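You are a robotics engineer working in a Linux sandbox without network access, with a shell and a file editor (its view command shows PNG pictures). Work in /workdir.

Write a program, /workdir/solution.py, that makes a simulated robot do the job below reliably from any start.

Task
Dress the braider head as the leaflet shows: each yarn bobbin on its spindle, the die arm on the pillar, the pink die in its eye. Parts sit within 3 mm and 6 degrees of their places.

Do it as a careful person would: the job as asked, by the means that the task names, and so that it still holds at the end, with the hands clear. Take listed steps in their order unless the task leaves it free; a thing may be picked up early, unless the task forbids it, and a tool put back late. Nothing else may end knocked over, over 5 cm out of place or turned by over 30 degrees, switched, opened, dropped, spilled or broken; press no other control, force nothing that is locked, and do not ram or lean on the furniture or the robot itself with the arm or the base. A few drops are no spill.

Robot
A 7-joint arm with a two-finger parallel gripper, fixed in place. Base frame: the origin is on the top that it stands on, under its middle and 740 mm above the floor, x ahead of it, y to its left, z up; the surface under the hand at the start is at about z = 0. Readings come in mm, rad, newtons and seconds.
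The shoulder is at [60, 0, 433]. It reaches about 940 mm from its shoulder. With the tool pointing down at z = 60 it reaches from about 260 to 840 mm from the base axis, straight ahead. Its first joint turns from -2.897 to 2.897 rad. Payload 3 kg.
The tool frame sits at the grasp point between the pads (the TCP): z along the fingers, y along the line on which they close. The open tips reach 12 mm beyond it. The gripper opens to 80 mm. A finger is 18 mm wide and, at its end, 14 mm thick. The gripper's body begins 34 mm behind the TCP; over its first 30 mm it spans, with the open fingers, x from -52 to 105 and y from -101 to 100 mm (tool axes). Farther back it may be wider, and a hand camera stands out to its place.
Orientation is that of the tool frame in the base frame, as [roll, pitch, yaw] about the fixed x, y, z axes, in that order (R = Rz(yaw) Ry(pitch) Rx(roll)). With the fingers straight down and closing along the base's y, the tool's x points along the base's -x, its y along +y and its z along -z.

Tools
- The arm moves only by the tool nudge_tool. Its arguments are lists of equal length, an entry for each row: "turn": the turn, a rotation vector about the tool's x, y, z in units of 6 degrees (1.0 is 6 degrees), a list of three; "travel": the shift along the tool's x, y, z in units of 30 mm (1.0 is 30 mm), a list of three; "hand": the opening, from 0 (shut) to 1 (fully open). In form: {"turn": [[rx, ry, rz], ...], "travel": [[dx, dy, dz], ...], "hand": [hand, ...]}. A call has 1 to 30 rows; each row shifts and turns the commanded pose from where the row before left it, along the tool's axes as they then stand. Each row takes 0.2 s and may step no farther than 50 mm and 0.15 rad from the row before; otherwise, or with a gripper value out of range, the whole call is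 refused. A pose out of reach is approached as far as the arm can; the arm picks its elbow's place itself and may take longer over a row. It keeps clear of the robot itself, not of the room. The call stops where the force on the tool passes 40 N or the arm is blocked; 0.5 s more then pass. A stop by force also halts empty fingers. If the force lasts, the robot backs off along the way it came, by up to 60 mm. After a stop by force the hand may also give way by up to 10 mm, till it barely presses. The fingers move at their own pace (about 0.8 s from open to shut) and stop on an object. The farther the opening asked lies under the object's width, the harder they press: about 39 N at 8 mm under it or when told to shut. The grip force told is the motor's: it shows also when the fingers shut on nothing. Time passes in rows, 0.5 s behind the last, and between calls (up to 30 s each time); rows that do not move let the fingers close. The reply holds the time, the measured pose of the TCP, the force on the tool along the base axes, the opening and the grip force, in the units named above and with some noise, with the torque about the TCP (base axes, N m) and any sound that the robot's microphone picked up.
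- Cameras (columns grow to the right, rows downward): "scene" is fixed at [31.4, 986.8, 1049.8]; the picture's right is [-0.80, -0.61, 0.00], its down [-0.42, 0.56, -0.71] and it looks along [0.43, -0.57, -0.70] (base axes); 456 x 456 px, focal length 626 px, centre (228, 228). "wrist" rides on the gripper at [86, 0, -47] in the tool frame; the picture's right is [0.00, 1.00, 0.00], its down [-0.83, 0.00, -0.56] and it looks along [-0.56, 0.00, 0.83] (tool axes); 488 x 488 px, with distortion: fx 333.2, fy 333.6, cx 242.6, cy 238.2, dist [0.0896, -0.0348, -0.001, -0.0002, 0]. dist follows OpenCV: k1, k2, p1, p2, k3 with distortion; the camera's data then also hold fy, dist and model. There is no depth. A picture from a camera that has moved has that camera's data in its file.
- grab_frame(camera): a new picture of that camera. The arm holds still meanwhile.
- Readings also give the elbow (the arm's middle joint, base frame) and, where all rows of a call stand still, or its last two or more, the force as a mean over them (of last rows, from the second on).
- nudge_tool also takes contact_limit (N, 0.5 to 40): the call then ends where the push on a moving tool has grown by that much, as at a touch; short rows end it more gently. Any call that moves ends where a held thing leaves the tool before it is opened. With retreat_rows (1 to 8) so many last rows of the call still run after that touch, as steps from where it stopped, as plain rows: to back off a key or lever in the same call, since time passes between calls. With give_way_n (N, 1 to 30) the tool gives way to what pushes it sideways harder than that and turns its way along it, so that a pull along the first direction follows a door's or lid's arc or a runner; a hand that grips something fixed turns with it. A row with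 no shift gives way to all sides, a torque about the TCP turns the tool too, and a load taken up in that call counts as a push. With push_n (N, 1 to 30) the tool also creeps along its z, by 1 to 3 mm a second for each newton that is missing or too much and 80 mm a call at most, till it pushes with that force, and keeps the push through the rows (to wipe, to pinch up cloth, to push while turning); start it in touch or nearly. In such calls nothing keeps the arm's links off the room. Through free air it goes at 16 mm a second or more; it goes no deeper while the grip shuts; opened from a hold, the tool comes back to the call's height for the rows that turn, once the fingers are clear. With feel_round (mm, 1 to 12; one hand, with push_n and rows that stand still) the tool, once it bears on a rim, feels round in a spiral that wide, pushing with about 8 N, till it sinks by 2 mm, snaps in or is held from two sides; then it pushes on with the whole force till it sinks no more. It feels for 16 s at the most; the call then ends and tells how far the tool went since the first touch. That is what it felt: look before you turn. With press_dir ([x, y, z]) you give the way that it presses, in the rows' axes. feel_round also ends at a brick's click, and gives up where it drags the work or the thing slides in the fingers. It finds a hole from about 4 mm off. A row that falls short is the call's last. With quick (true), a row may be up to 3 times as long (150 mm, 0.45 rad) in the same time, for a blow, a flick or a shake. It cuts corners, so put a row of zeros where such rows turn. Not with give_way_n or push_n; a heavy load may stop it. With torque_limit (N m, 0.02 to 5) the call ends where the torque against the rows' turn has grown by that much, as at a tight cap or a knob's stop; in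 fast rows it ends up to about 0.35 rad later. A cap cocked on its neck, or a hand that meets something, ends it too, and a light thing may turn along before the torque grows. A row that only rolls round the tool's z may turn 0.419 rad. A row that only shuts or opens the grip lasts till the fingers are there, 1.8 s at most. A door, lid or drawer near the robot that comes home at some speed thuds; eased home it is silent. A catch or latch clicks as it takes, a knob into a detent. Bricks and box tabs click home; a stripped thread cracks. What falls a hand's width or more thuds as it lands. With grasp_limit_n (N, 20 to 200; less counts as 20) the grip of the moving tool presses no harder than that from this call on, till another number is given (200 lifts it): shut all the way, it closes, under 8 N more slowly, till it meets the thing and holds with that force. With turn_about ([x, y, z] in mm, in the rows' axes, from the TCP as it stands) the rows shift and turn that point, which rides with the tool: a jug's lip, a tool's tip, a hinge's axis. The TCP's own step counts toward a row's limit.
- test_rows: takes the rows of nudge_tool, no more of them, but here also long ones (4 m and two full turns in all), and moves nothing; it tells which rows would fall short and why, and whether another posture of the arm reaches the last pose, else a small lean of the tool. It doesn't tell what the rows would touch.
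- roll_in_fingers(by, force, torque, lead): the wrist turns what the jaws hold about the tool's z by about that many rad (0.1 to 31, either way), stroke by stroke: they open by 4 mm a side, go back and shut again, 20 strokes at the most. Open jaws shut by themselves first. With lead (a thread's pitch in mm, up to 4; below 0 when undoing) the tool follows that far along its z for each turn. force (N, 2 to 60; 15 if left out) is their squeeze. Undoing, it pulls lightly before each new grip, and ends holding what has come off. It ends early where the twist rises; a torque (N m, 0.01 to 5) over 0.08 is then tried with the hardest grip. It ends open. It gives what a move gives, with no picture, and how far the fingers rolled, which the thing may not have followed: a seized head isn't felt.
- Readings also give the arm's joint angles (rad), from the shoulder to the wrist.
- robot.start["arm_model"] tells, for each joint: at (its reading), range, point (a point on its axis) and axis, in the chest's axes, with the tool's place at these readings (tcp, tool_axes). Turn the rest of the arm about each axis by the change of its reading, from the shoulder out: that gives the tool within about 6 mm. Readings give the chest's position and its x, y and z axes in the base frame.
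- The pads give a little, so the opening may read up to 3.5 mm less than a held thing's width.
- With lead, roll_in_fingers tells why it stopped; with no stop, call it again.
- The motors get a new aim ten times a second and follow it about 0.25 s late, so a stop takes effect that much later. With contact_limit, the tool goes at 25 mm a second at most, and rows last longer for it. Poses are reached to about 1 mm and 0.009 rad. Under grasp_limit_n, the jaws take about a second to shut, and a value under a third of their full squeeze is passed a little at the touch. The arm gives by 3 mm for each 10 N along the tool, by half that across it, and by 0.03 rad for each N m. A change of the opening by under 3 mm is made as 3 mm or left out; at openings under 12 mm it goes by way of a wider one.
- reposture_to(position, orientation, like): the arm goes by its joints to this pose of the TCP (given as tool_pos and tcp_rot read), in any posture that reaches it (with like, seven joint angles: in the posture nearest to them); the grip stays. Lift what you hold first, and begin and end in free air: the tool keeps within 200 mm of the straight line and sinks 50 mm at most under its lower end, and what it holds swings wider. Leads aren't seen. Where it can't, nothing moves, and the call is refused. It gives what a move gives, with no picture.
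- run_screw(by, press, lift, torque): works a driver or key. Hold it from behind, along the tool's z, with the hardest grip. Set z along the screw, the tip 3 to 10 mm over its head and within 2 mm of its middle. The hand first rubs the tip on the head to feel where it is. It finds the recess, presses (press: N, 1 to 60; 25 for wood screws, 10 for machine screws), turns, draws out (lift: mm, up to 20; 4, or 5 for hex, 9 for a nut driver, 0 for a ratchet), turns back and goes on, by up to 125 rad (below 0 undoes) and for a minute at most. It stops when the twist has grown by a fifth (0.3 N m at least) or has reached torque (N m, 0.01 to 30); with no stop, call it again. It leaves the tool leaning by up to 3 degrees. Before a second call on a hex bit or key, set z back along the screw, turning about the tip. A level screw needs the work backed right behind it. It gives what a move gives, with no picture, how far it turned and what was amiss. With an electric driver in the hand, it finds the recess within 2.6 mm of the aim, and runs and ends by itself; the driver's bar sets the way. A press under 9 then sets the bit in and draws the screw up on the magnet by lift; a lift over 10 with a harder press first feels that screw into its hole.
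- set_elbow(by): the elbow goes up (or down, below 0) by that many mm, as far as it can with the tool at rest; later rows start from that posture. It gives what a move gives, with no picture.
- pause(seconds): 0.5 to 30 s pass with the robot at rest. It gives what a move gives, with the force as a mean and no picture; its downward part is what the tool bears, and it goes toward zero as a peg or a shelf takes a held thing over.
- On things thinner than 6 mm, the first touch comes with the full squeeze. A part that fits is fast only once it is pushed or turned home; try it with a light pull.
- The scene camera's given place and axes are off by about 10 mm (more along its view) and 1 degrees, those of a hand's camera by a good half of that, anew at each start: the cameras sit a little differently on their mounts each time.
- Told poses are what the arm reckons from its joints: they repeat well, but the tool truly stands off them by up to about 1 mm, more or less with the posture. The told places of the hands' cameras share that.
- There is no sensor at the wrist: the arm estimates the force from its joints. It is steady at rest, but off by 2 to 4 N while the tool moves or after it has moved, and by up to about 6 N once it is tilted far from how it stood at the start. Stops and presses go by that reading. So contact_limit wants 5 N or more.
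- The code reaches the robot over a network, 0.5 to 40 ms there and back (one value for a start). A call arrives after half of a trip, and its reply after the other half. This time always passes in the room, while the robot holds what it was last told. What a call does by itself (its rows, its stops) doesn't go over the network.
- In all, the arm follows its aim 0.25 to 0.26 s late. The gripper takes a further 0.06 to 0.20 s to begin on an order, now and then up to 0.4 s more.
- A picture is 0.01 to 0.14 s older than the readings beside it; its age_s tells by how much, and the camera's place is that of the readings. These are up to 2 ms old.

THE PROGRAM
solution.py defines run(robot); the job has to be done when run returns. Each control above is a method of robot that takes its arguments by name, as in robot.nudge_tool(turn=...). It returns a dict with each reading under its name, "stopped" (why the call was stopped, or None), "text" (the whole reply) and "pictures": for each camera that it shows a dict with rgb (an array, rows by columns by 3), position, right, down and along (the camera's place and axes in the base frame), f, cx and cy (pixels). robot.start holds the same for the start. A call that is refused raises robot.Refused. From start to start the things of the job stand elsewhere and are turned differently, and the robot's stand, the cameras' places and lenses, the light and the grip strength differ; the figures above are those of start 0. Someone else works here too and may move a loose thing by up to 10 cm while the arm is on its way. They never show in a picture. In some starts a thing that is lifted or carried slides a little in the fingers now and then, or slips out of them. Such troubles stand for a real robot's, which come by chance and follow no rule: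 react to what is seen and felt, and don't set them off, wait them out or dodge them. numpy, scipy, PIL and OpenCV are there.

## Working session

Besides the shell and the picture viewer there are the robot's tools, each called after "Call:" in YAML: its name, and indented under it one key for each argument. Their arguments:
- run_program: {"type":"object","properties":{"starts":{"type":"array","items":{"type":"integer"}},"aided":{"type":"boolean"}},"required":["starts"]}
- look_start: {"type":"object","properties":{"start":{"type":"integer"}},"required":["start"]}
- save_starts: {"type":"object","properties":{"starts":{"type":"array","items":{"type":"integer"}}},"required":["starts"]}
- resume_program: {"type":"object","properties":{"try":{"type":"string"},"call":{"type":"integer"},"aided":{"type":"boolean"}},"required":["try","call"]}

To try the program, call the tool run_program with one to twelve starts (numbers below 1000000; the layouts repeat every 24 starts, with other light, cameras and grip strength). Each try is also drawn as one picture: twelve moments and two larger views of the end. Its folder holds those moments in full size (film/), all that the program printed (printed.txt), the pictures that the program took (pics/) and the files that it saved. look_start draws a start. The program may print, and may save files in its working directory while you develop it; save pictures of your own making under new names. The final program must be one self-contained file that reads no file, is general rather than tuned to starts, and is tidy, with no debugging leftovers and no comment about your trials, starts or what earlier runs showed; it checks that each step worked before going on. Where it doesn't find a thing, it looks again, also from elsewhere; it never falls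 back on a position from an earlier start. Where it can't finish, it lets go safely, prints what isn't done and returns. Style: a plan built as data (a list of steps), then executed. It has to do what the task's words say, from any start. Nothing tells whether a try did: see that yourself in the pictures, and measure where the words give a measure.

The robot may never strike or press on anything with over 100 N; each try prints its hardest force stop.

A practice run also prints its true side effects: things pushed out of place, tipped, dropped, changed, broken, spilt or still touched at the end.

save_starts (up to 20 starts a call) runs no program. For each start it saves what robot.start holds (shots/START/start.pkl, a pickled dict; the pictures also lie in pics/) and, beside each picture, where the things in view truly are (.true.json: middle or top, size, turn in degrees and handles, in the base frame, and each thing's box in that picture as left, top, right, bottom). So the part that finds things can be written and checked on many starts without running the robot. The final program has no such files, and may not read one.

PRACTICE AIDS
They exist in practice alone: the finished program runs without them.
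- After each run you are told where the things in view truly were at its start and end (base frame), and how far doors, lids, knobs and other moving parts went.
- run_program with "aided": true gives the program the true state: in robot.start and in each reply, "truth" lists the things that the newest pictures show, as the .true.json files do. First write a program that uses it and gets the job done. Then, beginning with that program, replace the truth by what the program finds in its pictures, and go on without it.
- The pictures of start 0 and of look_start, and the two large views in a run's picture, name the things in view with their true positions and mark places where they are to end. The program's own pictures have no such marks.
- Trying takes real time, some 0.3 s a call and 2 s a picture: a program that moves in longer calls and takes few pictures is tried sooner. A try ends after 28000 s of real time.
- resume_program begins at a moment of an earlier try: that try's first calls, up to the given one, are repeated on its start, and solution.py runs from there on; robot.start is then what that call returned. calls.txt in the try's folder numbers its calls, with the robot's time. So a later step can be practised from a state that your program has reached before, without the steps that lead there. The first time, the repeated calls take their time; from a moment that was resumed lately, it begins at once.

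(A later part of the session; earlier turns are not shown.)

```bash
cd /workdir; cat src/10_geometry.py src/20_models.py src/30_vision.py
```

```text
"""Dress the braider head: eight yarn bobbins, the die arm and the die.

Lengths are in mm and angles in rad; a pose is a 4 x 4 matrix in the base frame.
PLAN lists the leaflet's steps, and run() carries them out.
"""
from collections import namedtuple
from contextlib import suppress
from itertools import permutations, product

import cv2
import numpy as np
from numpy.linalg import inv, norm
from scipy import ndimage
from scipy.spatial.transform import Rotation

# ---------------------------------------------------------------- the plan

# A step puts a part at a place, once the places that it needs are filled.
Step = namedtuple("Step", "part place needs", defaults=[()])

# Spindles are counted clockwise from the pillar, seen from above.
PLAN = [
    Step("red bobbin", "spindle 2"),
    Step("red bobbin", "spindle 6"),
    Step("blue bobbin", "spindle 4"),
    Step("blue bobbin", "spindle 8"),
    Step("white bobbin", "spindle 1"),
    Step("white bobbin", "spindle 3"),
    Step("white bobbin", "spindle 5"),
    Step("white bobbin", "spindle 7"),
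    Step("die arm", "pillar", needs=tuple(f"spindle {number}" for number in range(1, 9))),
    Step("die", "eye", needs=("pillar",)),
]


class Setback(Exception):
    """Something did not go as it should; the step may be tried again."""


class OutOfReach(Setback):
    """A part cannot be taken as things stand; it may be once others are out of the way."""


# ---------------------------------------------------------------- geometry

UP = np.array([0.0, 0.0, 1.0])


def frame(position=(0, 0, 0), turn=(0, 0, 0)):
    """The pose with this position and rotation vector."""
    pose = np.eye(4)
    pose[:3, :3] = Rotation.from_rotvec(turn).as_matrix()
    pose[:3, 3] = position
    return pose


def turn_of(pose):
    return Rotation.from_matrix(pose[:3, :3]).as_rotvec()


def mapped(pose, points):
    return np.asarray(points, float) @ pose[:3, :3].T + pose[:3, 3]


def shifted(pose, by):
    return frame(by) @ pose


def unit(vectors):
    return vectors / np.maximum(norm(vectors, axis=-1, keepdims=True), 1e-9)


def radial(angles):
    return np.stack([np.cos(angles), np.sin(angles), np.zeros_like(angles)], -1)


def bearing(vector):
    return np.arctan2(vector[..., 1], vector[..., 0])


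def wrapped(angle, middle=0.0):
    return (angle - middle + np.pi) % (2 * np.pi) - np.pi + middle


def spaced(low, high, gap):
    return np.linspace(low, high, max(2, int(np.ceil(abs(high - low) / gap)) + 1))


def hand_pose(position, yaw, tilt=0.0):
    """Fingers down and camera looking toward yaw; tilt swings the fingers that way too."""
    return frame(position, yaw * UP) @ frame(turn=(0, np.pi - tilt, 0))


def yaw_of(hand):
    return bearing(hand[:3, 1]) - np.pi / 2


def tilt_of(hand):
    return np.arctan2(-hand[2, 0], -hand[2, 2])


def between(start, end, share):
    """The pose that share of the straight way from start to end."""
    pose = start @ frame(turn=share * turn_of(inv(start) @ end))
    pose[:3, 3] = (1 - share) * start[:3, 3] + share * end[:3, 3]
    return pose


def milestones(path):
    """How far along the path each pose lies; a turn counts as a shift at arm's length."""
    return np.cumsum([0] + [max(norm((after - before)[:3, 3]), 330 * norm(turn_of(inv(before) @ after)), 1e-6)
                            for before, after in zip(path, path[1:])])


def resampled(path, distances):
    """The poses at these distances along the path."""
    at = np.interp(distances, milestones(path), np.arange(len(path)))
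    legs = np.minimum(at.astype(int), len(path) - 2)
    return [between(path[leg], path[leg + 1], share) for leg, share in zip(legs, at - legs)]


class Solid(namedtuple("Solid", "pose half round")):
    """A box, or a cylinder about its own z, with half its size along each axis."""

    def moved(self, pose):
        return self._replace(pose=pose @ self.pose)

    def rims(self, gap):
        """Points along its sharp edges, with the normals of the two faces that meet there."""
        found = []
        if self.round:
            out = radial(spaced(0, 2 * np.pi, min(gap / self.half[0], 0.4))[1:])
            for end in (UP, -UP):
                found.append(((out + end) * self.half, np.tile(end, (len(out), 1)), out))
        else:
            for axis, one, two in product(range(3), (1, -1), (1, -1)):
                along, first, second = np.roll(np.eye(3), axis, 1) * [[1], [one], [two]]
                share = spaced(-1, 1, gap / self.half[axis])[:, None]
                found.append(((share * along + first + second) * self.half,
                              np.tile(first, (len(share), 1)), np.tile(second, (len(share), 1))))
        points, first, second = map(np.vstack, zip(*found))
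        return mapped(self.pose, points), first @ self.pose[:3, :3].T, second @ self.pose[:3, :3].T

    def skin(self, gap):
        """Points all over its surface."""
        grid = np.array(list(product(*[spaced(-1, 1, gap / half) for half in self.half])))
        grid = grid[abs(grid).max(1) > 0.999]
        if self.round:
            grid[:, :2] = unit(grid[:, :2]) * abs(grid[:, :2]).max(1, keepdims=True)
        return mapped(self.pose, grid * self.half)

    def edges(self, eye, gap):
        """Its edges as seen from the eye: points, tangents and the way toward the darker side."""
        points, first, second = self.rims(gap)
        faces_first = ((eye - points) * first).sum(1) > 0
        faces_second = ((eye - points) * second).sum(1) > 0
        outline = faces_first != faces_second
        lit = (first - second)[:, 2:]
        crease = faces_first & faces_second & (abs(lit[:, 0]) > 0.5)
        outward = np.where(outline[:, None], first + second, (second - first) * np.sign(lit))
        keep = outline | crease
        found = [(points[keep], np.cross(first, second)[keep], outward[keep])]
        local = mapped(inv(self.pose), eye)
        if self.round and norm(local[:2]) > self.half[0]:
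            along = spaced(-self.half[2], self.half[2], gap)[1:-1, None] * UP
            for side in (1, -1):
                out = radial(bearing(local) + side * np.arccos(self.half[0] / norm(local[:2])))
                found.append((mapped(self.pose, out * self.half[0] + along),
                              np.tile(self.pose[:3, 2], (len(along), 1)),
                              np.tile(self.pose[:3, :3] @ out, (len(along), 1))))
        return [np.vstack(column) for column in zip(*found)]

    def hides(self, eye, points, margin=0.0):
        """Whether it lies between the eye and each of the points."""
        back = inv(self.pose)
        start = mapped(back, eye)
        ray = mapped(back, points) - start + 1e-9
        half = self.half + margin
        one, two = (-half - start) / ray, (half - start) / ray
        near, far = np.minimum(one, two).max(1), np.maximum(one, two).min(1)
        if self.round:
            a, b = (ray[:, :2] ** 2).sum(1), ray[:, :2] @ start[:2]
            root = np.sqrt(np.maximum(b * b - a * (start[:2] @ start[:2] - half[0] ** 2), 0))
            near, far = np.maximum(near, (-b - root) / a), np.minimum(far, (-b + root) / a)
        return (near < far) & (near < 1) & (far > 0)


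def box(x, y, z):
    spans = np.array([sorted(x), sorted(y), sorted(z)], float)
    return Solid(frame(spans.mean(1)), (spans[:, 1] - spans[:, 0]) / 2, False)


def cylinder(radius, low, high, at=(0, 0)):
    return Solid(frame((at[0], at[1], (low + high) / 2)), np.array([radius, radius, (high - low) / 2]), True)


def moved(solids, pose):
    return [solid.moved(pose) for solid in solids]


# ---------------------------------------------------------------- what things look like

# The head's frame: origin on the bench under its middle, x toward the pillar.
RING, PLATE_TOP, CARRIER_TOP, SPINDLE_TOP = 88.0, 36.5, 46.0, 124.0
PILLAR, COLLAR_TOP, PEG_TOP = 148.0, 136.0, 166.0
SPINDLE_ANGLES = -np.pi / 8 - np.arange(8) * np.pi / 4
SPINDLES = RING * radial(SPINDLE_ANGLES)
CARRIERS = [cylinder(19, PLATE_TOP, CARRIER_TOP, at) for at in SPINDLES]
HEAD = CARRIERS + [
    cylinder(120, 0, PLATE_TOP - 0.5),
    box((-16, 16), (-141, 141), (0, 13)),
    box((100, 176), (-38, 38), (0, 14)),
    cylinder(16, 0, COLLAR_TOP, (PILLAR, 0)),
    box((PILLAR - 7, PILLAR + 7), (-7, 7), (COLLAR_TOP, PEG_TOP)),
    *[cylinder(4, CARRIER_TOP, SPINDLE_TOP, at) for at in SPINDLES],
    *[cylinder(4.5, CARRIER_TOP, 93, at) for at in SPINDLES - 25 * radial(SPINDLE_ANGLES + 0.7)],
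]

# The leaflet's frame: origin at the middle of its lower edge, x to its right, y behind it.
SHEET = frame(turn=(np.radians(62), 0, 0))
LEAFLET = [box((-216, 216), (back - 14, 200), (0, 1.88 * back + 4)) for back in range(10, 141, 10)]

# The wall behind the bench, in the head's frame, and the robot's stand with its foot and post.
WALL = [box((485, 520), (-1000, 1000), (0, 1000))]
STAND = [box((-230, 148), (-135, 218), (0, 102)), cylinder(75, 0, 520, (50, 0)), cylinder(40, 0, 1000, (-150, 175))]

HAND = [
    box((-21, 21), (-102, 102), (-110, -33)),
    box((-53, -20), (-18, 18), (-82, -43)),
    box((75, 111), (-16, 16), (-80, -44)),
    box((20, 85), (-14, 14), (-100, -66)),
    cylinder(46, -200, -110),
    box((-25, 25), (-89, 0), (-151, -112)),
]


def fingers(opening):
    """Both fingers in the tool frame."""
    return [box((-10, 10), (side * opening / 2, side * (opening / 2 + thickness)), span)
            for side in (1, -1) for thickness, span in ((14.5, (-8, 12)), (21, (-20, -8)), (27, (-34, -20)))]


# A part's frame has its origin at the middle of its foot (for the arm: under the socket, x to the eye).
# A grip: where the TCP goes, the way the jaws close, the width between the pads, the height in the part
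# that the fingertips must stay over, and whether it holds well enough to seat the part.
Grip = namedtuple("Grip", "point closing width floor seats")
ACROSS, ANYHOW = "any way across the part's z", "any way at all"

# A kind's rests are the turns from upright at which it stays put; its tint is a colour mix in which it stands out.
Kind = namedtuple("Kind", "name solids holes grips rests tint")
UPRIGHT, LEANING, LYING, TIPPED, INVERTED = (0, 0, 0), (0, 1.27, 0), (0, np.pi / 2, 0), (0, 2.05, 0), (np.pi, 0, 0)

BOBBIN_TINTS = {"red bobbin": (1, -1, 0), "blue bobbin": (-1, 0, 1), "white bobbin": (0.33, 0.33, 0.33)}
KINDS = {name: Kind(
    name,
    solids=[cylinder(16.7, 2, 68), cylinder(18, 0.3, 3), cylinder(18, 67, 70)],
    holes=[cylinder(4.8, 0, 69)],
    grips=[Grip((0, 0, 56), ACROSS, 35, 0, True), Grip((0, 0, 35), (0, 0, 1), 70, 0, False)],
    rests=[UPRIGHT, LYING],
    tint=tint) for name, tint in BOBBIN_TINTS.items()}
KINDS["die arm"] = Kind(
    "die arm",
    solids=[box((-16, 16), (-16, 16), (0, 24)), box((15, 136), (-10, 10), (0, 12)), cylinder(17, 0, 12, (PILLAR, 0))],
    holes=[box((-7.6, 7.6), (-7.6, 7.6), (0, 24)), cylinder(8.4, 0, 12, (PILLAR, 0))],
    grips=[Grip((0, 0, 12), (0, 1, 0), 32, 0, True), Grip((0, 0, 27.5), (1, 0, 0), 32, 12, True),
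           *[Grip((along, 0, 6), (0, 1, 0), 20, 0, False) for along in (35, 60, 85, 115)]],
    rests=[UPRIGHT, (np.pi / 2, 0, 0), (-np.pi / 2, 0, 0), (3.139, 0, -0.127)],
    tint=(0.4, 1, -1.4))
KINDS["die"] = Kind(
    "die",
    solids=[cylinder(12, 14, 28), cylinder(7.7, 0, 15)],
    holes=[],
    grips=[Grip((0, 0, 24), ACROSS, 24, 14, True), Grip((0, 0, 32), ACROSS, 24, 18, True),
           Grip((0, 0, 0), ACROSS, 15, 0, False), Grip((0, 0, 16), ANYHOW, 31, 0, False)],
    rests=[UPRIGHT, LEANING, LYING, INVERTED],
    tint=(0.9, -2, 1.1))


class Part:
    """A loose thing of the job, and where it is believed to be."""

    def __init__(self, kind, pose):
        self.kind, self.pose = kind, pose
        self.place = None

    @property
    def solids(self):
        return moved(self.kind.solids, self.pose)

    @property
    def middle(self):
        return np.mean([solid.pose[:3, 3] for solid in self.solids], 0)


# ---------------------------------------------------------------- pictures

class View:
    """One picture, with the poses of the camera and (for the wrist camera) of the tool."""

    def __init__(self, picture, camera, tool=None, opening=80.0, grey=(128, 128, 128)):
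        self.raw = np.asarray(picture["rgb"], np.float32)
        self.focal = np.array([picture["f"], picture.get("fy", picture["f"])])
        self.centre = np.array([picture["cx"], picture["cy"]])
        self.lens = picture.get("dist", np.zeros(5))
        self.camera, self.tool = camera, tool
        self.fingers = [] if tool is None else moved(fingers(opening), tool)
        self.rgb = self.raw / np.float32(grey)

    @property
    def eye(self):
        return self.camera[:3, 3]

    def project(self, points, camera=None):
        """Pixels of points; those behind the camera or far aside land outside the picture."""
        local = mapped(inv(self.camera if camera is None else camera), points)
        x, y = np.moveaxis(np.clip(local[..., :2] / np.maximum(local[..., 2:], 1e-3), -0.95, 0.95), -1, 0)
        k1, k2, p1, p2, k3 = self.lens
        r2 = x * x + y * y
        gain = 1 + r2 * (k1 + r2 * (k2 + r2 * k3))
        bent = np.stack([x * gain + 2 * p1 * x * y + p2 * (r2 + 2 * x * x),
                         y * gain + 2 * p2 * x * y + p1 * (r2 + 2 * y * y)], -1)
        return bent * self.focal + self.centre

    def tinted(self, tint):
        return self.rgb @ np.float32(tint)

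    def sample(self, image, points):
        """The image's values at a 2-D array of points; NaN outside it."""
        return read_pixels(image, self.project(points))

    def shows(self, points, solids=(), border=4):
        """Which points lie in the picture, hidden by neither the fingers nor the solids."""
        pixels = self.project(points)
        shown = ((pixels > border) & (pixels < np.array(self.raw.shape[1::-1]) - 1 - border)).all(1)
        for finger in self.fingers:
            shown &= ~finger.hides(self.eye, points, 1.0)
        for solid in solids:
            shown &= ~solid.hides(self.eye, points, -0.2)
        return shown


def camera_pose(picture):
    axes = np.column_stack([picture["right"], picture["down"], picture["along"]])
    return frame(picture["position"], Rotation.from_matrix(axes).as_rotvec())


def read_pixels(image, pixels):
    pixels = pixels.astype(np.float32)
    return cv2.remap(image, pixels[..., 0], pixels[..., 1], cv2.INTER_LINEAR, borderValue=(np.nan,) * 3)


def level_grid(middle, reach, cell, height):
    """A square of points at one height, indexed by [x, y]."""
    steps = np.arange(-reach, reach + cell / 2, cell)
    x, y = np.meshgrid(middle[0] + steps, middle[1] + steps, indexing="ij")
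    return np.stack([x, y, np.full_like(x, height)], -1)


Trace = namedtuple("Trace", "pixels normals strength")


def trace(view, image, points, tangents, outward, reach, pattern="fall"):
    """Search up to reach pixels across model edges for a fall, any step or a dark line in the image."""
    pixels = view.project(points)
< truncated lines 365-399 >
...each):
    """The best match for a ring of eight dark carriers on a pale plate: its pose and a score."""
    cell = 2.5
    grid = level_grid(middle, reach + RING, cell, CARRIER_TOP)
    shade = view.sample(np.log(view.raw.mean(2) + 8), grid)
    shade = cv2.GaussianBlur(shade, (0, 0), 6.5 / cell)

    def beside(radius, angle):
        return np.roll(shade, -np.round(radius * radial(angle)[:2] / cell).astype(int), (0, 1))

    plate = np.median([beside(36, angle) for angle in SPINDLE_ANGLES], 0)
    yaws = np.radians(np.arange(0, 45, 3.0))
    scores = np.array([
        sum(np.nan_to_num(np.clip(np.minimum(plate, beside(RING, angle + np.pi / 8) + 0.2)
                                  - beside(RING, angle), -0.3, 0.9)) for angle in yaw + SPINDLE_ANGLES)
        for yaw in yaws]) + 3 * np.nan_to_num(np.clip(plate - shade, -0.3, 0.9))
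    best, i, j = np.unravel_index(scores.argmax(), scores.shape)
    return frame(grid[i, j] * [1, 1, 0], yaws[best] * UP), scores.max()


def track_marks():
    """Points, tangents and normals on the open stretches of the plate's two wavy tracks."""
    angles = (np.arange(8)[:, None] * np.pi / 4 + np.radians(np.linspace(-9, 9, 7))).ravel()
    points, ahead = (np.vstack([(RING + side * 22 * np.cos(4 * at))[:, None] * radial(at) for side in (1, -1)])
                     for at in (angles, angles + 1e-3))
    tangents = unit(ahead - points)
    return points + PLATE_TOP * UP, tangents, np.cross(tangents, UP)


def carrier_marks(eye):
    """Points, tangents and inward normals on the far rims of the carriers."""
    out = np.tile(radial(np.arange(24) * np.pi / 12), (8, 1))
    points = np.repeat(SPINDLES, 24, 0) + 19 * out + CARRIER_TOP * UP
    far = (unit(points - eye) * out).sum(1) > 0.02
    return points[far], np.cross(out, UP)[far], -out[far]


def fit_head(views, head, mount, reaches):
    """Fit the head's pose and the camera's mount to wrist views; also gives the share of marks that agree."""
    spread = np.r_[HEAD_SPREAD, MOUNT_SPREAD]
    values = np.zeros(len(spread))

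    def poses(values):
        return head @ frame(values[:3], values[3] * UP), mount @ frame(values[4:7], values[7:])

    def misses(values):
        pose, camera = poses(values)
        return np.concatenate([((view.project(mapped(pose, marks), view.tool @ camera) - pixels) * normals).sum(1)
                               for view, marks, pixels, normals in found])

    # First by the ring's middle alone, which is found even where the marks are too far off to be traced.
    found = []
    for view in views:
        ring, score = spot_head(view, head[:3, 3], 70)
        if score > 4:
            found.append((view, [CARRIER_TOP * UP], view.project(ring[:3, 3] + CARRIER_TOP * UP), np.eye(2)))
    for tolerance in (20, 6, 2) if found else ():
        values = adjust(misses, values, spread, tolerance)

    for reach in reaches:
        pose, camera = poses(values)
        found, sought = [], 0
        for view in views:
            view.camera = view.tool @ camera
            for (marks, tangents, normals), pattern, least in (
                    (track_marks(), "line", 0.03), (carrier_marks(mapped(inv(pose), view.eye)), "fall", 0.08)):
                shown = view.shows(mapped(pose, marks), moved(HEAD[len(CARRIERS):], pose))
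                if shown.any():
                    hit = trace(view, view.rgb.mean(2), mapped(pose, marks[shown]), tangents[shown] @ pose[:3, :3].T,
                                normals[shown] @ pose[:3, :3].T, reach, pattern)
                    good = hit.strength > least
                    found.append((view, marks[shown][good], hit.pixels[good], hit.normals[good]))
                    sought += shown.sum()
        if sum(len(entry[1]) for entry in found) < 20:
            return head, mount, 0.0
        values = adjust(misses, values, spread, max(0.4, reach / 5))
    return (*poses(values), (abs(misses(values)) < 1).sum() / sought)


def plate_colour(views, head):
    ring = mapped(head, 35 * radial(spaced(0, 2 * np.pi, 0.1)) + PLATE_TOP * UP)
    return np.nanmedian(np.concatenate([view.sample(view.raw, ring[None])[0] for view in views]), 0)


def face_pillar(views, head):
    """Turn the head's frame by eighths till its x axis runs over the pillar's green foot."""
    foot = np.array(list(product(range(134, 171, 4), (-30, -26, -22, 22, 26, 30), [10])))
    turned = [head @ frame(turn=eighth * np.pi / 4 * UP) for eighth in range(8)]
    points = np.array([mapped(pose, foot) for pose in turned])
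    colours = [view.sample(view.rgb, points) for view in views]
    green = np.mean([(rgb[..., 1] > 1.2 * rgb[..., 0]) & (rgb[..., 2] > rgb[..., 0]) for rgb in colours], (0, 2))
    return turned[green.argmax()], green.max() - np.sort(green)[-2]


# ---------------------------------------------------------------- finding the leaflet

def spot_leaflet(views, head, side):
    """The pose, on that side of the head, at which a sheet shows four by two framed drawings; and a score."""
    panels = np.array(list(product((-151, -49, 51, 149), (54, 184), [0])), float)
    drawn = np.array(list(product((-14, 0, 14), (-14, 0, 14), [0])))
    bare = np.array([(-46, -36, 0), (46, -36, 0), (-47, 38, 0), (47, 38, 0), (10, 80, 0), (10, -52, 0)])
    marks = mapped(SHEET, panels[:, None] + np.vstack([drawn, bare]))
    shades = [np.log(cv2.GaussianBlur(view.raw.mean(2), (0, 0), 2.5) + 8) for view in views]

    def best_of(xs, ys, yaws):
        places = mapped(head, np.array(list(product(xs, ys, [0]))))
        scores = np.zeros((len(yaws), len(places)))
        for row, yaw in enumerate(yaws):
            points = places[:, None] + mapped(frame(turn=(bearing(head[:3, 0]) + yaw) * UP), marks.reshape(-1, 3))
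            for view, shade in zip(views, shades):
                seen = view.sample(shade, points).reshape(len(places), *marks.shape[:2])
                paper = np.sort(seen[..., len(drawn):], -1)[..., :3].mean(-1)
                scores[row] += np.nan_to_num(np.clip(paper - seen[..., :len(drawn)].mean(-1), -0.3, 0.45)).sum(1)
        row, column = np.unravel_index(scores.argmax(), scores.shape)
        return (*mapped(inv(head), places[column])[:2], yaws[row], scores.max() / len(views))

    x, y, yaw, _ = best_of(range(60, 400, 10), side * np.arange(0, 460, 10), np.radians(np.arange(-130, -49, 4)))
    x, y, yaw, score = best_of(x + np.arange(-15, 16, 3), y + np.arange(-15, 16, 3),
                               yaw + np.radians(np.arange(-5, 6)))
    return head @ frame((x, y, 0), yaw * UP), score


# ---------------------------------------------------------------- finding the parts

# How far a part may be from where it is expected: its shifts and its turns.
ON_BENCH = (5, 5, 0.3, 0.004, 0.004, 0.15)
ON_SEAT = (0.7, 0.7, 3, 0.02, 0.02, 0.03)
PERCHED = (2, 2, 3, 0.1, 0.1, 0.1)


def part_marks(kind, pose, view, others):
    """The edges of a part that a view should show: points, tangents and the way toward the darker side."""
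    solids = moved(kind.solids, pose)
    gap = np.clip(norm(view.eye - pose[:3, 3]) / 70, 2, 4)
    found = [solid.edges(view.eye, gap) for solid in solids]
    for hole in moved(kind.holes, pose):
        points, first, second = hole.rims(gap)
        along = [normal @ hole.pose[:3, 2] for normal in (first, second)]
        end = (along[0] + along[1])[:, None] * hole.pose[:3, 2]
        mouth = (unit(view.eye - points) * end).sum(1) > 0.45
        found.append((points[mouth], np.cross(first, second)[mouth], (end - first - second)[mouth]))
    points, tangents, outward = map(np.vstack, zip(*found))
    shown = view.shows(points, solids + list(others))
    return points[shown], tangents[shown], outward[shown]


def fit_part(kind, pose, views, others, spread, reaches=(10, 5, 3, 2), pivot=None, pattern="fall"):
    """Fit a part's pose to its edges; also gives the share of them that agree.

    The spread is that of its shift along, and its turn about, the axes of the pivot.
    """
    pivot = frame(Part(kind, pose).middle) if pivot is None else pivot
    spread, values = np.array(spread, float), np.zeros(6)
    images = [view.tinted(kind.tint) for view in views]

    def posed(values):
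        return pivot @ frame(values[:3], values[3:]) @ inv(pivot) @ pose

    def misses(values):
        now = posed(values)
        return np.concatenate([((view.project(mapped(now, marks)) - pixels) * normals).sum(1)
                               for view, marks, pixels, normals in found])

    for reach in reaches:
        now = posed(values)
        found, sought = [], 0
        for view, image in zip(views, images):
            points, tangents, outward = part_marks(kind, now, view, others)
            if len(points):
                hit = trace(view, image, points, tangents, outward, reach, pattern)
                good = hit.strength > 0.045
                found.append((view, mapped(inv(now), points[good]), hit.pixels[good], hit.normals[good]))
                sought += len(points)
        if sum(len(entry[1]) for entry in found) < 10:
            return pose, 0.0
        values = adjust(misses, values, spread, max(0.5, reach / 4))
    slack = max(1.3, 200 / norm(views[-1].eye - pivot[:3, 3]))
    return posed(values), (abs(misses(values)) < slack).sum() / sought


def colour_masks(rgb, white=1.05):
    """Where an image has the colour of each kind of part; white tells how bright white yarn is at least."""
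    r, g, b = np.moveaxis(np.nan_to_num(rgb) + 0.02, -1, 0)
    hue = (b - g) / np.maximum(r - g, 0.01)
    return {"red bobbin": (r > 1.7 * g) & (abs(hue) < 0.16),
            "blue bobbin": (b > 1.35 * g) & (b > 1.5 * r),
            "white bobbin": (g > white) & (r < 1.18 * g) & (abs(b / g - 1) < 0.18),
            "die arm": (r > 1.25 * g) & (g > 1.3 * b),
            "die": (r > 1.25 * g) & (hue > 0.12) & (hue < 0.6) & (r > 0.45)}


def local_mean(image, window):
    return cv2.filter2D(image.astype(np.float32), -1, np.float32(window / window.sum()))


def peaks(score, least, apart):
    """Indices of the local maxima above least, best first."""
    score, found = score.copy(), []
    while score.max() > least and len(found) < 8:
        i, j = np.unravel_index(score.argmax(), score.shape)
        found.append((i, j))
        score[max(i - apart, 0):i + apart, max(j - apart, 0):j + apart] = 0
    return found


def blobs(mask, grid, least, most):
    """The points of each patch of the mask whose area lies between least and most."""
    labels, _ = ndimage.label(ndimage.binary_closing(mask, iterations=2))
    areas = np.bincount(labels.ravel())[1:] * (grid[1, 0, 0] - grid[0, 0, 0]) ** 2
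    return [grid[labels == label + 1] for label in np.flatnonzero((areas > least) & (areas < most))]


def resting(kind, turn, middle, yaw):
    """The pose of a part on the bench: turned from upright, then by yaw, and centred on middle."""
    pose = frame(turn=yaw * UP) @ frame(turn=turn)
    points = np.vstack([solid.rims(4)[0] for solid in moved(kind.solids, pose)])
    flat = mapped(frame(turn=-yaw * UP), points)
    centre = mapped(frame(turn=yaw * UP), (flat.min(0) + flat.max(0)) / 2)
    return shifted(pose, (middle[0] - centre[0], middle[1] - centre[1], -points[:, 2].min()))


def die_stances(middle):
    die = KINDS["die"]
    return [resting(die, turn, middle, yaw) for turn in die.rests for yaw in (SPINDLE_ANGLES if turn[1] else [0])]


def best_fit(kind, poses, view, others, reaches=(10, 5, 3, 2)):
    """The best fit on the bench from any of the poses; in a close call the first one's stance wins."""
    fits = [fit_part(kind, pose, [view], others, ON_BENCH, reaches) for pose in poses]
    return max(fits, key=lambda fit: fit[1] + 0.08 * same_stance(fit[0], poses[0]))


def fit_held(kind, hold, view, reaches):
    """Fit a part between the pads: its pose in the tool frame and the quality. The stubby die shows no tilt."""
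    spread = (3, 0.5, 3, 0.01, 0.005 if kind.name == "die" else 0.08, 0.015)
    pose, quality = fit_part(kind, view.tool @ hold, [view], [], spread, reaches, view.tool, "step")
    return inv(view.tool) @ pose, quality


def slide_between(kind, hold, first, last):
    """How a held part has moved in the tool frame from the first view to the last, and the fits' quality."""
    def better(plain, other):
        return other if other[1] > plain[1] + 0.08 else plain

    then = better(*(fit_held(kind, hold, first, reaches) for reaches in ((5, 4, 3), (12, 6, 4, 3))))
    now = better(*(fit_held(kind, then[0], last, reaches) for reaches in ((4, 3), (24, 12, 6, 4, 3))))
    then = better(fit_held(kind, now[0], first, (4, 3)), then)
    return now[0] @ inv(then[0]), min(now[1], then[1] + 0.08)


def same_stance(one, other):
    return abs(one[2, 2] - other[2, 2]) < 0.1


def spot_parts(view, middle, reach=330):
    """What may be parts, round middle: for each, its kind and the poses that it may have."""
    cell = 1.5
    x, y = np.mgrid[-24:25, -24:25] * cell
    distance = np.hypot(x, y)
    guesses = []

    grid = level_grid(middle, reach, cell, 70)
    rgb = view.sample(view.rgb, grid)
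    shade, masks = np.nan_to_num(rgb.sum(2)), colour_masks(rgb)
    flange = (distance > 8) & (distance < 15)
    bore = 1 - local_mean(shade, distance < 3.5) / (local_mean(shade, flange) + 0.05)
    for name in BOBBIN_TINTS:
        for at in peaks(bore * (local_mean(masks[name], flange) > 0.8), 0.25, 16):
            guesses.append((KINDS[name], [frame(grid[at] * [1, 1, 0])]))

    grid = level_grid(middle, reach, cell, 18)
    rgb = np.nan_to_num(view.sample(view.rgb, grid))
    masks = colour_masks(rgb)
    for points in blobs(masks["die arm"], grid, 1500, 7000):
        yaw = bearing(np.linalg.eigh(np.cov(points[:, :2].T))[1][:, 1])
        flat = mapped(frame(turn=-yaw * UP), points)
        centre = mapped(frame(turn=yaw * UP), (flat.min(0) + flat.max(0)) / 2)
        arm = KINDS["die arm"]
        if 170 < np.ptp(flat[:, 0]) < 205:
            guesses.append((arm, [resting(arm, turn, centre, yaw + end) for turn in arm.rests for end in (0, np.pi)]))
    for points in blobs(masks["die"], grid, 250, 1400):
        guesses.append((KINDS["die"], die_stances(points.mean(0))))

    # A white bobbin on its side is no brighter than the lit bench, only than the shade round it.
    rgb = cv2.GaussianBlur(rgb, (0, 0), 1.5)
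    ground = cv2.morphologyEx(rgb[..., 1], cv2.MORPH_OPEN, np.ones((33, 33)))
    masks = colour_masks(rgb, np.maximum(1.12 * ground + 0.02, 0.6))
    yaws = np.arange(12) * np.pi / 12
    bodies = [(abs(x * np.cos(yaw) + y * np.sin(yaw)) < 33) & (abs(y * np.cos(yaw) - x * np.sin(yaw)) < 14)
              for yaw in yaws]
    for name in BOBBIN_TINTS:
        filled = np.array([local_mean(masks[name], body) for body in bodies])
        for i, j in peaks(ndimage.gaussian_filter(filled.max(0), 2), 0.6, 20):
            yaw = yaws[filled[:, i, j].argmax()]
            guesses.append((KINDS[name], [resting(KINDS[name], LYING, grid[i, j], yaw)]))
    return guesses
```

```bash
cd /workdir; cat src/40_robot.py src/50_planning.py
```

```text
# ---------------------------------------------------------------- the robot

LIMB_SKIN = unit(np.array(list(product((-1, 0, 1), (-1, 0, 1), (-1, 0))))) * (45, 45, 62)


class Kinematics:
    """The arm's joints, for choosing poses and postures that it can take."""

    def __init__(self, start):
        model = start["arm_model"]
        chest = frame(start["chest position"], Rotation.from_matrix(np.transpose(start["chest axes"])).as_rotvec())
        self.at, self.limits = np.array(model["at"]), np.array(model["range"]).T
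        self.points = mapped(chest, model["point"])
        self.axes = unit(np.array(model["axis"]) @ chest[:3, :3].T)
        self.tool = chest @ frame(model["tcp"], Rotation.from_matrix(np.transpose(model["tool_axes"])).as_rotvec())

    def azimuth(self, poses):
        return bearing(poses[..., :3, 3] - self.points[0])

    def twist(self, poses):
        """Roughly the last joint's angle at these poses."""
        return wrapped(self.azimuth(poses) - bearing(poses[..., :3, 1]) + np.pi / 2, self.limits[:, 6].mean())

    def forward(self, angles):
        """Tool poses, and a point and the axis of each joint, for rows of joint angles."""
        chain = np.tile(np.eye(4), (len(angles), 1, 1))
        points, axes = [], []
        for point, axis, change in zip(self.points, self.axes, (angles - self.at).T):
            points.append(chain[:, :3, :3] @ point + chain[:, :3, 3])
            axes.append(chain[:, :3, :3] @ axis)
            link = np.tile(np.eye(4), (len(angles), 1, 1))
            link[:, :3, :3] = Rotation.from_rotvec(change[:, None] * axis).as_matrix()
            link[:, :3, 3] = point - link[:, :3, :3] @ point
            chain = chain @ link
        return chain @ self.tool, np.stack(points, 1), np.stack(axes, 1)

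    def misses(self, angles, poses):
        """How far the tool is from the poses, and how each joint would move it."""
        tools, points, axes = self.forward(angles)
        turn = Rotation.from_matrix(poses[:, :3, :3] @ tools[:, :3, :3].transpose(0, 2, 1)).as_rotvec()
        return (np.hstack([(poses - tools)[:, :3, 3] / 300, turn]),
                np.concatenate([np.cross(axes, tools[:, None, :3, 3] - points) / 300, axes], 2))

    def limb_skin(self, angles):
        """Points under the elbow, the forearm (which bulges along the sixth axis) and the wrist."""
        _, points, axes = self.forward(angles)
        elbow, forearm, wrist, flange = np.moveaxis(points[:, (2, 3, 5, 6)], 1, 0)
        spine = np.hstack([elbow[:, None], np.linspace(forearm, wrist, 8, axis=1),
                           np.linspace((forearm + wrist) / 2, wrist + 75 * axes[:, 5], 5, axis=1),
                           np.linspace(wrist, flange, 3, axis=1)])
        return (spine[:, :, None] + LIMB_SKIN).reshape(len(angles), -1, 3)

    def track(self, angles, path):
        """The joint angles along a path, which the robot follows from these angles with the least motion."""
        rows = [np.array(angles)]
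        for pose in resampled(path, spaced(0, milestones(path)[-1], 25)[1:]) + [path[-1]]:
            (miss,), (slopes,) = self.misses(rows[-1][None], pose[None])
            step = slopes @ np.linalg.solve(slopes.T @ slopes + 1e-3 * np.eye(6), miss)
            rows.append(np.clip(rows[-1] + step, *self.limits))
        return np.array(rows[1:])

    def solve(self, poses):
        """Joint angles for the poses with the elbow straight up, and their strain (infinite out of reach)."""
        poses = np.array(poses)
        angles = np.tile([0, 0.4, 0, 1.8, 0, 1.0, 0], (len(poses), 1))
        angles[:, 0], angles[:, 6] = self.azimuth(poses), self.twist(poses)
        free = [0, 1, 3, 4, 5, 6]
        for _ in range(30):
            miss, slopes = self.misses(angles, poses)
            slopes = slopes[:, free]
            step = np.linalg.solve(slopes @ slopes.transpose(0, 2, 1) + 2e-3 * np.eye(6), slopes @ miss[..., None])
            angles[:, free] += step[..., 0] / np.maximum(1, abs(step).max(1) / 0.4)
            angles = np.clip(angles, self.limits[0] + 0.06, self.limits[1] - 0.06)
        to_limit = np.minimum(angles - self.limits[0], self.limits[1] - angles)
        excess = np.column_stack([0.45 - to_limit, abs(angles[:, 4]) - 0.6, 0.7 - angles[:, 3], -0.6 - angles[:, 1],
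                                  0.25 - angles[:, 5]])
        strain = np.maximum(excess, 0) @ ([4] * 7 + [1, 3, 3, 3])
        return angles, np.where(norm(miss, axis=1) < 3e-3, strain, np.inf)


class Arm:
    """Moves the tool through poses in the base frame, and keeps track of what it was told."""

    def __init__(self, robot):
        self.robot, self.reading = robot, robot.start
        self.aim, self.readings_since_reset = self.pose, 1
        self.jaws = 1.0

    @property
    def pose(self):
        return frame(self.reading["tool_pos"], Rotation.from_euler("xyz", self.reading["tcp_rot"]).as_rotvec())

    @property
    def opening(self):
        return self.reading["opening"]

    def take(self, reading, aim):
        """Note a move's reply; true unless the move was stopped or fell short."""
        start, self.reading, self.aim = self.aim, reading, aim
        if "row's line" in (reading["stopped"] or ""):
            way = (aim - start)[:3, 3]
            self.aim = between(start, aim, (self.pose - start)[:3, 3] @ way / max(way @ way, 1e-6))
        elif reading["stopped"] or "out of reach" in reading["text"]:
            self.reset()
        else:
            return True
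        return False

    def reset(self):
        self.aim, self.readings_since_reset = self.pose, 1

    def settle(self):
        """Let the tool come to its aim; true if it does. The aim is averaged toward the poses that are read."""
        for _ in range(3):
            miss = inv(self.aim) @ self.pose
            if norm(miss[:3, 3]) < 2.5 and norm(turn_of(miss)) < 0.025:
                self.readings_since_reset = min(self.readings_since_reset + 1, 5)
                self.aim = between(self.aim, self.pose, 1 / self.readings_since_reset)
                return True
            self.reading = self.robot.nudge_tool(**self.rows([self.aim] * 4))
        self.reset()
        return norm(miss[:3, 3]) < 6 and norm(turn_of(miss)) < 0.05

    def rows(self, poses):
        steps = [inv(before) @ after for before, after in zip([self.aim] + poses, poses)]
        return {"turn": [(turn_of(step) / np.radians(6)).tolist() for step in steps],
                "travel": [(step[:3, 3] / 30).tolist() for step in steps],
                "hand": [self.jaws] * len(steps)}

    def reaches(self, path):
        """Whether the arm can follow the path from its present posture."""
        picked = [path[i] for i in np.unique(np.linspace(0, len(path) - 1, 30).round().astype(int))]
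        try:
            return "would fall short" not in self.robot.test_rows(**self.rows(picked))["text"]
        except self.robot.Refused:
            return False

    def follow(self, path, speed=200, **options):
        """Go through the poses, easing in and out, at up to speed mm/s; false if stopped or short."""
        path = [self.aim] + list(path)
        length = milestones(path)[-1]
        pace = np.r_[np.minimum(np.arange(1, 2 + length / (0.2 * speed)) / 2, 1), 0.5]
        poses = resampled(path, np.cumsum(pace) / pace.sum() * length) + [path[-1]]
        for batch in np.array_split(np.arange(len(poses)), -(-len(poses) // 30)):
            batch = [poses[i] for i in batch]
            if not self.take(self.robot.nudge_tool(**self.rows(batch), **options), batch[-1]):
                return False
        return "contact_limit" in options or self.settle()

    def go(self, path, speed=200, **options):
        if not self.follow(path, speed, **options):
            raise Setback(self.reading["stopped"] or "the arm fell short of its aim")

    def swing(self, pose, angles):
        """Go by the joints to a pose in free air, in the posture nearest to the angles."""
        try:
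            reading = self.robot.reposture_to(
                position=pose[:3, 3].tolist(), like=angles.tolist(),
                orientation=Rotation.from_matrix(pose[:3, :3]).as_euler("xyz").tolist())
        except self.robot.Refused:
            return False
        self.readings_since_reset = 1
        return self.take(reading, pose) and self.follow([pose])

    def set_jaws(self, opening):
        self.jaws = float(np.clip(opening / 80, 0, 1))
        self.reading = self.robot.nudge_tool(**self.rows([self.aim]))
        self.reading = self.robot.nudge_tool(**self.rows([self.aim] * 2))

    def feel_in(self, radius, force):
        """Press straight down and feel round for the hole."""
        self.reading = self.robot.nudge_tool(**self.rows([self.aim] * 3), push_n=force, feel_round=radius,
                                             press_dir=(-UP @ self.aim[:3, :3]).tolist())
        self.reset()


# ---------------------------------------------------------------- planning

HAND_SKIN = np.vstack([solid.skin(7) for solid in HAND])
YAWS = np.arange(24) * np.pi / 12
TILTS = np.radians(np.arange(-48, 49, 8))
PLAY = 11.0  # between each open finger and the part
BENCH_FRONT = 200.0  # how far from the head's middle, away from the pillar, a part may be set down

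# A grasp: the part's pose (a bobbin may be taken by either end), the tool's pose and the grip.
Grasp = namedtuple("Grasp", "stance tool grip")
Move = namedtuple("Move", "cost grasp goal")


def hand_skin(*openings):
    return np.vstack([HAND_SKIN] + [finger.skin(5) for opening in openings for finger in fingers(opening)])


def spread_over(poses, points):
    poses = np.array(poses)
    return points @ poses[:, :3, :3].transpose(0, 2, 1) + poses[:, None, :3, 3]


class Relief:
    """How high things stand over each spot of the bench, widened by several margins."""

    CELL, CORNER, SHAPE, MARGINS = 2.0, np.array([-450.0, -1100.0]), (820, 1100), (4, 8, 12, 20)

    def __init__(self, solids):
        heights = np.zeros(self.SHAPE, np.float32)
        for points in sorted((solid.rims(8)[0] for solid in solids), key=lambda points: points[:, 2].max()):
            outline = cv2.convexHull(np.int32(16 * (points[:, 1::-1] - self.CORNER[::-1]) / self.CELL))
            cv2.fillConvexPoly(heights, outline, float(points[:, 2].max()), shift=4)
        self.levels = [cv2.dilate(heights, cv2.getStructuringElement(cv2.MORPH_ELLIPSE, (margin + 1,) * 2))
                       for margin in self.MARGINS]
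        self.gaps = self.CELL * cv2.distanceTransform(np.uint8(heights == 0), cv2.DIST_L2, 5)

    def cells(self, points):
        cells = np.rint((points[..., :2] - self.CORNER) / self.CELL).astype(int)
        return tuple(np.clip(cells[..., axis], 0, size - 1) for axis, size in enumerate(self.SHAPE))

    def under(self, points, level=-1):
        return self.levels[level][self.cells(points)]

    def room(self, points):
        """How far the bare bench reaches round each point."""
        return self.gaps[self.cells(points)]

    def clears(self, points, level=-1):
        """For each set of points, whether all of them lie over things."""
        return (points[..., 2] > self.under(points, level) + 1).all(-1)

    def crowding(self, points):
        """A cost of how near the points come to things; infinite if too near."""
        cleared = sum(self.clears(points, level) for level in range(len(self.levels)))
        return np.array([np.inf, 2.0, 0.8, 0.3, 0.0])[cleared]


def open_width(grip):
    return min(grip.width + 2 * PLAY, 80)


def lowest_tcp(tilt):
    """How high the TCP must be over a surface for the fingertips to clear it."""
    return 12 * np.cos(tilt) + 10 * abs(np.sin(tilt)) + 2.2


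def grasps(part):
    """All ways to take a part with the jaws closing level."""
    stances, found = [part.pose], []
    if part.kind.name in BOBBIN_TINTS and part.pose[2, 2] < 0.97:
        stances.append(part.pose @ frame(70 * UP, INVERTED))
    for stance, grip in product(stances, part.kind.grips):
        if grip.closing == ANYHOW or (grip.closing == ACROSS and abs(stance[2, 2]) > 0.97):
            yaws = YAWS
        else:
            closing = unit(np.cross(stance[:3, 2], UP)) if grip.closing == ACROSS else stance[:3, :3] @ grip.closing
            yaws = bearing(closing) + np.array([-np.pi, np.pi]) / 2 if abs(closing[2]) < 0.15 else []
        point = mapped(stance, grip.point)
        floor = stance[2, 3] + grip.floor if stance[2, 2] > 0.97 else 0
        found += [Grasp(stance, hand_pose((*point[:2], max(point[2], floor + lowest_tcp(tilt))), yaw, tilt), grip)
                  for yaw, tilt in product(yaws, TILTS)]
    return found


def slant_costs(poses):
    """The cost of fingers that do not point straight down; nearly level, they would bring the wrist too low."""
    slant = np.arccos(np.clip(-np.array(poses)[..., 2, 2], -1, 1))
    return np.where(slant < 1.2, slant + 1.3 * slant ** 2, np.inf)


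class Planner:
    """Chooses grasps and routes that the arm can reach and that keep clear of the solids."""

    def __init__(self, kinematics, solids, head):
        self.kinematics, self.relief, self.head = kinematics, Relief(solids), head

    def costs(self, poses, skin):
        """How awkward each tool pose is; infinite where it can't be taken."""
        poses = np.array(poses)
        angles, costs = self.kinematics.solve(poses)
        costs[~self.relief.clears(self.kinematics.limb_skin(angles))] = np.inf
        for i in np.flatnonzero(np.isfinite(costs)):
            costs[i] += self.relief.crowding(mapped(poses[i], skin))
        return costs

    def limbs_clear(self, angles, path):
        """Whether the arm's links keep off things while it follows the path from these joint angles."""
        return self.relief.clears(self.kinematics.limb_skin(self.kinematics.track(angles, path))).all()

    def moves(self, part, goals, seating):
        """Grasps with which the part can be taken and also set at one of the goals, best first."""
        found = []
        for grip in part.kind.grips if goals else []:
            options = [grasp for grasp in grasps(part) if grasp.grip is grip]
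            if not options or (seating and not grip.seats):
                continue
            skin, tools = hand_skin(grip.width, open_width(grip)), [grasp.tool for grasp in options]
            pick_costs = self.costs(tools, skin) + slant_costs(tools) + grip.floor / 12 + 3 * (not grip.seats)
            known = {}
            for i in np.flatnonzero(np.isfinite(pick_costs)):
                hold = inv(tools[i]) @ options[i].stance
                alike = tuple(np.round(hold[:3, 2 if grip.closing == ACROSS else 0:], 1).ravel() + 0.0)
                if alike not in known:
                    releases = np.array(goals) @ inv(hold)
                    known[alike] = releases, self.costs(releases, skin) + slant_costs(releases)
                releases, place_costs = known[alike]
                twists = self.kinematics.twist(releases) - self.kinematics.twist(tools[i])
                out_of_sight = Part(part.kind, hold).middle[0] < -50
                costs = pick_costs[i] + place_costs + 0.25 * abs(twists) + 0.7 * out_of_sight
                found += [Move(costs[j] + 0.2 * rank, options[i], releases[j] @ hold)
                          for rank, j in enumerate(np.argsort(costs)[:6]) if np.isfinite(costs[j])]
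        return sorted(found, key=lambda move: move.cost)

    def parking(self, part, turn, shun=None):
        """Poses for the part, turned thus from upright, on near, free and handy spots away from shun."""
        spots = mapped(self.head, list(product(range(-120, 181, 30), range(-420, 421, 30), [0]))) * [1, 1, 0]
        poses = [resting(part.kind, turn, (0, 0), yaw) for yaw in YAWS[::2]]
        outlines = spots[:, None, None] + spread_over(poses, np.vstack([s.rims(12)[0] for s in part.kind.solids]))
        to_edge = mapped(inv(self.head), outlines)[..., 0] + BENCH_FRONT
        room = np.minimum(self.relief.room(outlines), to_edge).min(2)
        reach = norm(spots[:, :2] - self.kinematics.points[0, :2], axis=1)
        free = (room.max(1) > 30) & (reach > 300) & (reach < 790)
        if shun is not None:
            free &= norm(spots - shun, axis=1) > 175
        costs = norm(spots - part.middle, axis=1) + abs(reach - 500) + 8 * np.maximum(60 - np.median(room, 1), 0)
        best = [i for i in np.argsort(costs) if free[i]][:25]
        return [shifted(pose, spots[i]) for i in best[::1 + len(best) // 6]
                for pose, gap in zip(poses, room[i]) if gap > 30]

    def drags(self, part):
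        """Tool poses with shut fingertips on a low part, best first, and the shift that draws it into the open."""
        skin = np.vstack([solid.skin(5) for solid in part.solids])
        ways = 70 * radial(YAWS)
        if part.kind.solids[0].round and abs(part.pose[2, 2]) < 0.9:
            ways = 70 * radial(bearing(part.pose[:3, 2]) + np.array([0, np.pi]))
        swept = skin + (ways[:, None] * np.linspace(0.1, 1, 10)[:, None])[:, :, None]
        to_edge = mapped(inv(self.head), swept)[..., 0] + BENCH_FRONT
        way = ways[np.exp(-np.minimum(self.relief.room(swept), to_edge) / 15).mean((1, 2)).argmin()]
        spots = [solid.pose[:2, 3] for solid in part.solids]
        tops = [(*spot, skin[norm(skin[:, :2] - spot, axis=1) < 14, 2].max()) for spot in spots]
        tools = np.array([hand_pose(top, yaw, tilt) @ frame((-10 * np.sign(tilt), 0, -12))
                          for top, yaw, tilt in product(tops, YAWS, TILTS)])
        costs = slant_costs(tools) + norm((tools[:, :3, 3] - part.middle)[:, :2], axis=1) / 50
        costs += sum(self.costs(shifted(tools, share * way), hand_skin(0)) for share in (0, 0.5, 1))
        return [tools[i] for i in np.argsort(costs) if np.isfinite(costs[i]) and skin[:, 2].max() < 40], way

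    def way_round(self, start, end):
        """Corners of a short way that keeps off the robot's foot and off the head, where a fall does most harm."""
        ring = mapped(self.head, 160 * radial(np.radians(np.arange(30, 331, 15))))
        ways = [np.array([start, end])] + [
            np.vstack([start, ring[np.linspace(i, j, abs(j - i) + 1).round().astype(int)], end])
            for i, j in product(range(len(ring)), repeat=2)]

        def cost(way):
            spots = np.linspace(way[:-1], way[1:], 16)
            risk = 1 + 4 * (norm(spots[..., :2] - self.head[:2, 3], axis=-1) < 145)
            risk = risk + 6 * (self.relief.under(spots) > SPINDLE_TOP + 5)
            risk = risk + 0.25 * np.maximum(340 - norm(spots[..., :2] - self.kinematics.points[0, :2], axis=-1), 0)
            return risk.mean(0) @ norm(np.diff(way[:, :2], axis=0), axis=1)

        return min(ways, key=cost)

    def route(self, start, end, skin, floor=0.0, way=None):
        """Tool poses from start to end: up, across no higher than things (and the floor) ask, and down."""
        way = np.array([start[:3, 3], end[:3, 3]]) if way is None else way
        marks = np.r_[0, np.cumsum(norm(np.diff(way[:, :2], axis=0), axis=1) + 1e-6)]
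        twists = self.kinematics.twist(np.array([start, end]))
        shares = np.linspace(0, 1, 4 + int(marks[-1] / 12 + abs(twists[1] - twists[0]) / 0.1))
        spots = np.column_stack([np.interp(shares * marks[-1], marks, way[:, axis]) for axis in (0, 1)])
        yaws = np.unwrap(bearing(spots - self.kinematics.points[0, :2])) - np.interp(shares, (0, 1), twists)
        leans = [frame(turn=-yaw_of(pose) * UP) @ frame(turn=turn_of(pose)) for pose in (start, end)]
        poses = [frame((*spot, 0), yaw * UP) @ between(*leans, share) for spot, yaw, share in zip(spots, yaws, shares)]
        points = spread_over(poses, skin)
        needed = (np.maximum(self.relief.under(points), floor) + 12 - points[..., 2]).max(1)
        needed = ndimage.maximum_filter1d(needed, 3)
        heights = np.minimum(np.maximum.accumulate(needed), np.maximum.accumulate(needed[::-1])[::-1])
        heights = np.maximum(heights, np.linspace(start[2, 3], min(start[2, 3], end[2, 3]), len(poses)))
        return [shifted(pose, height * UP) for pose, height in zip(poses, heights)] + [end]
```

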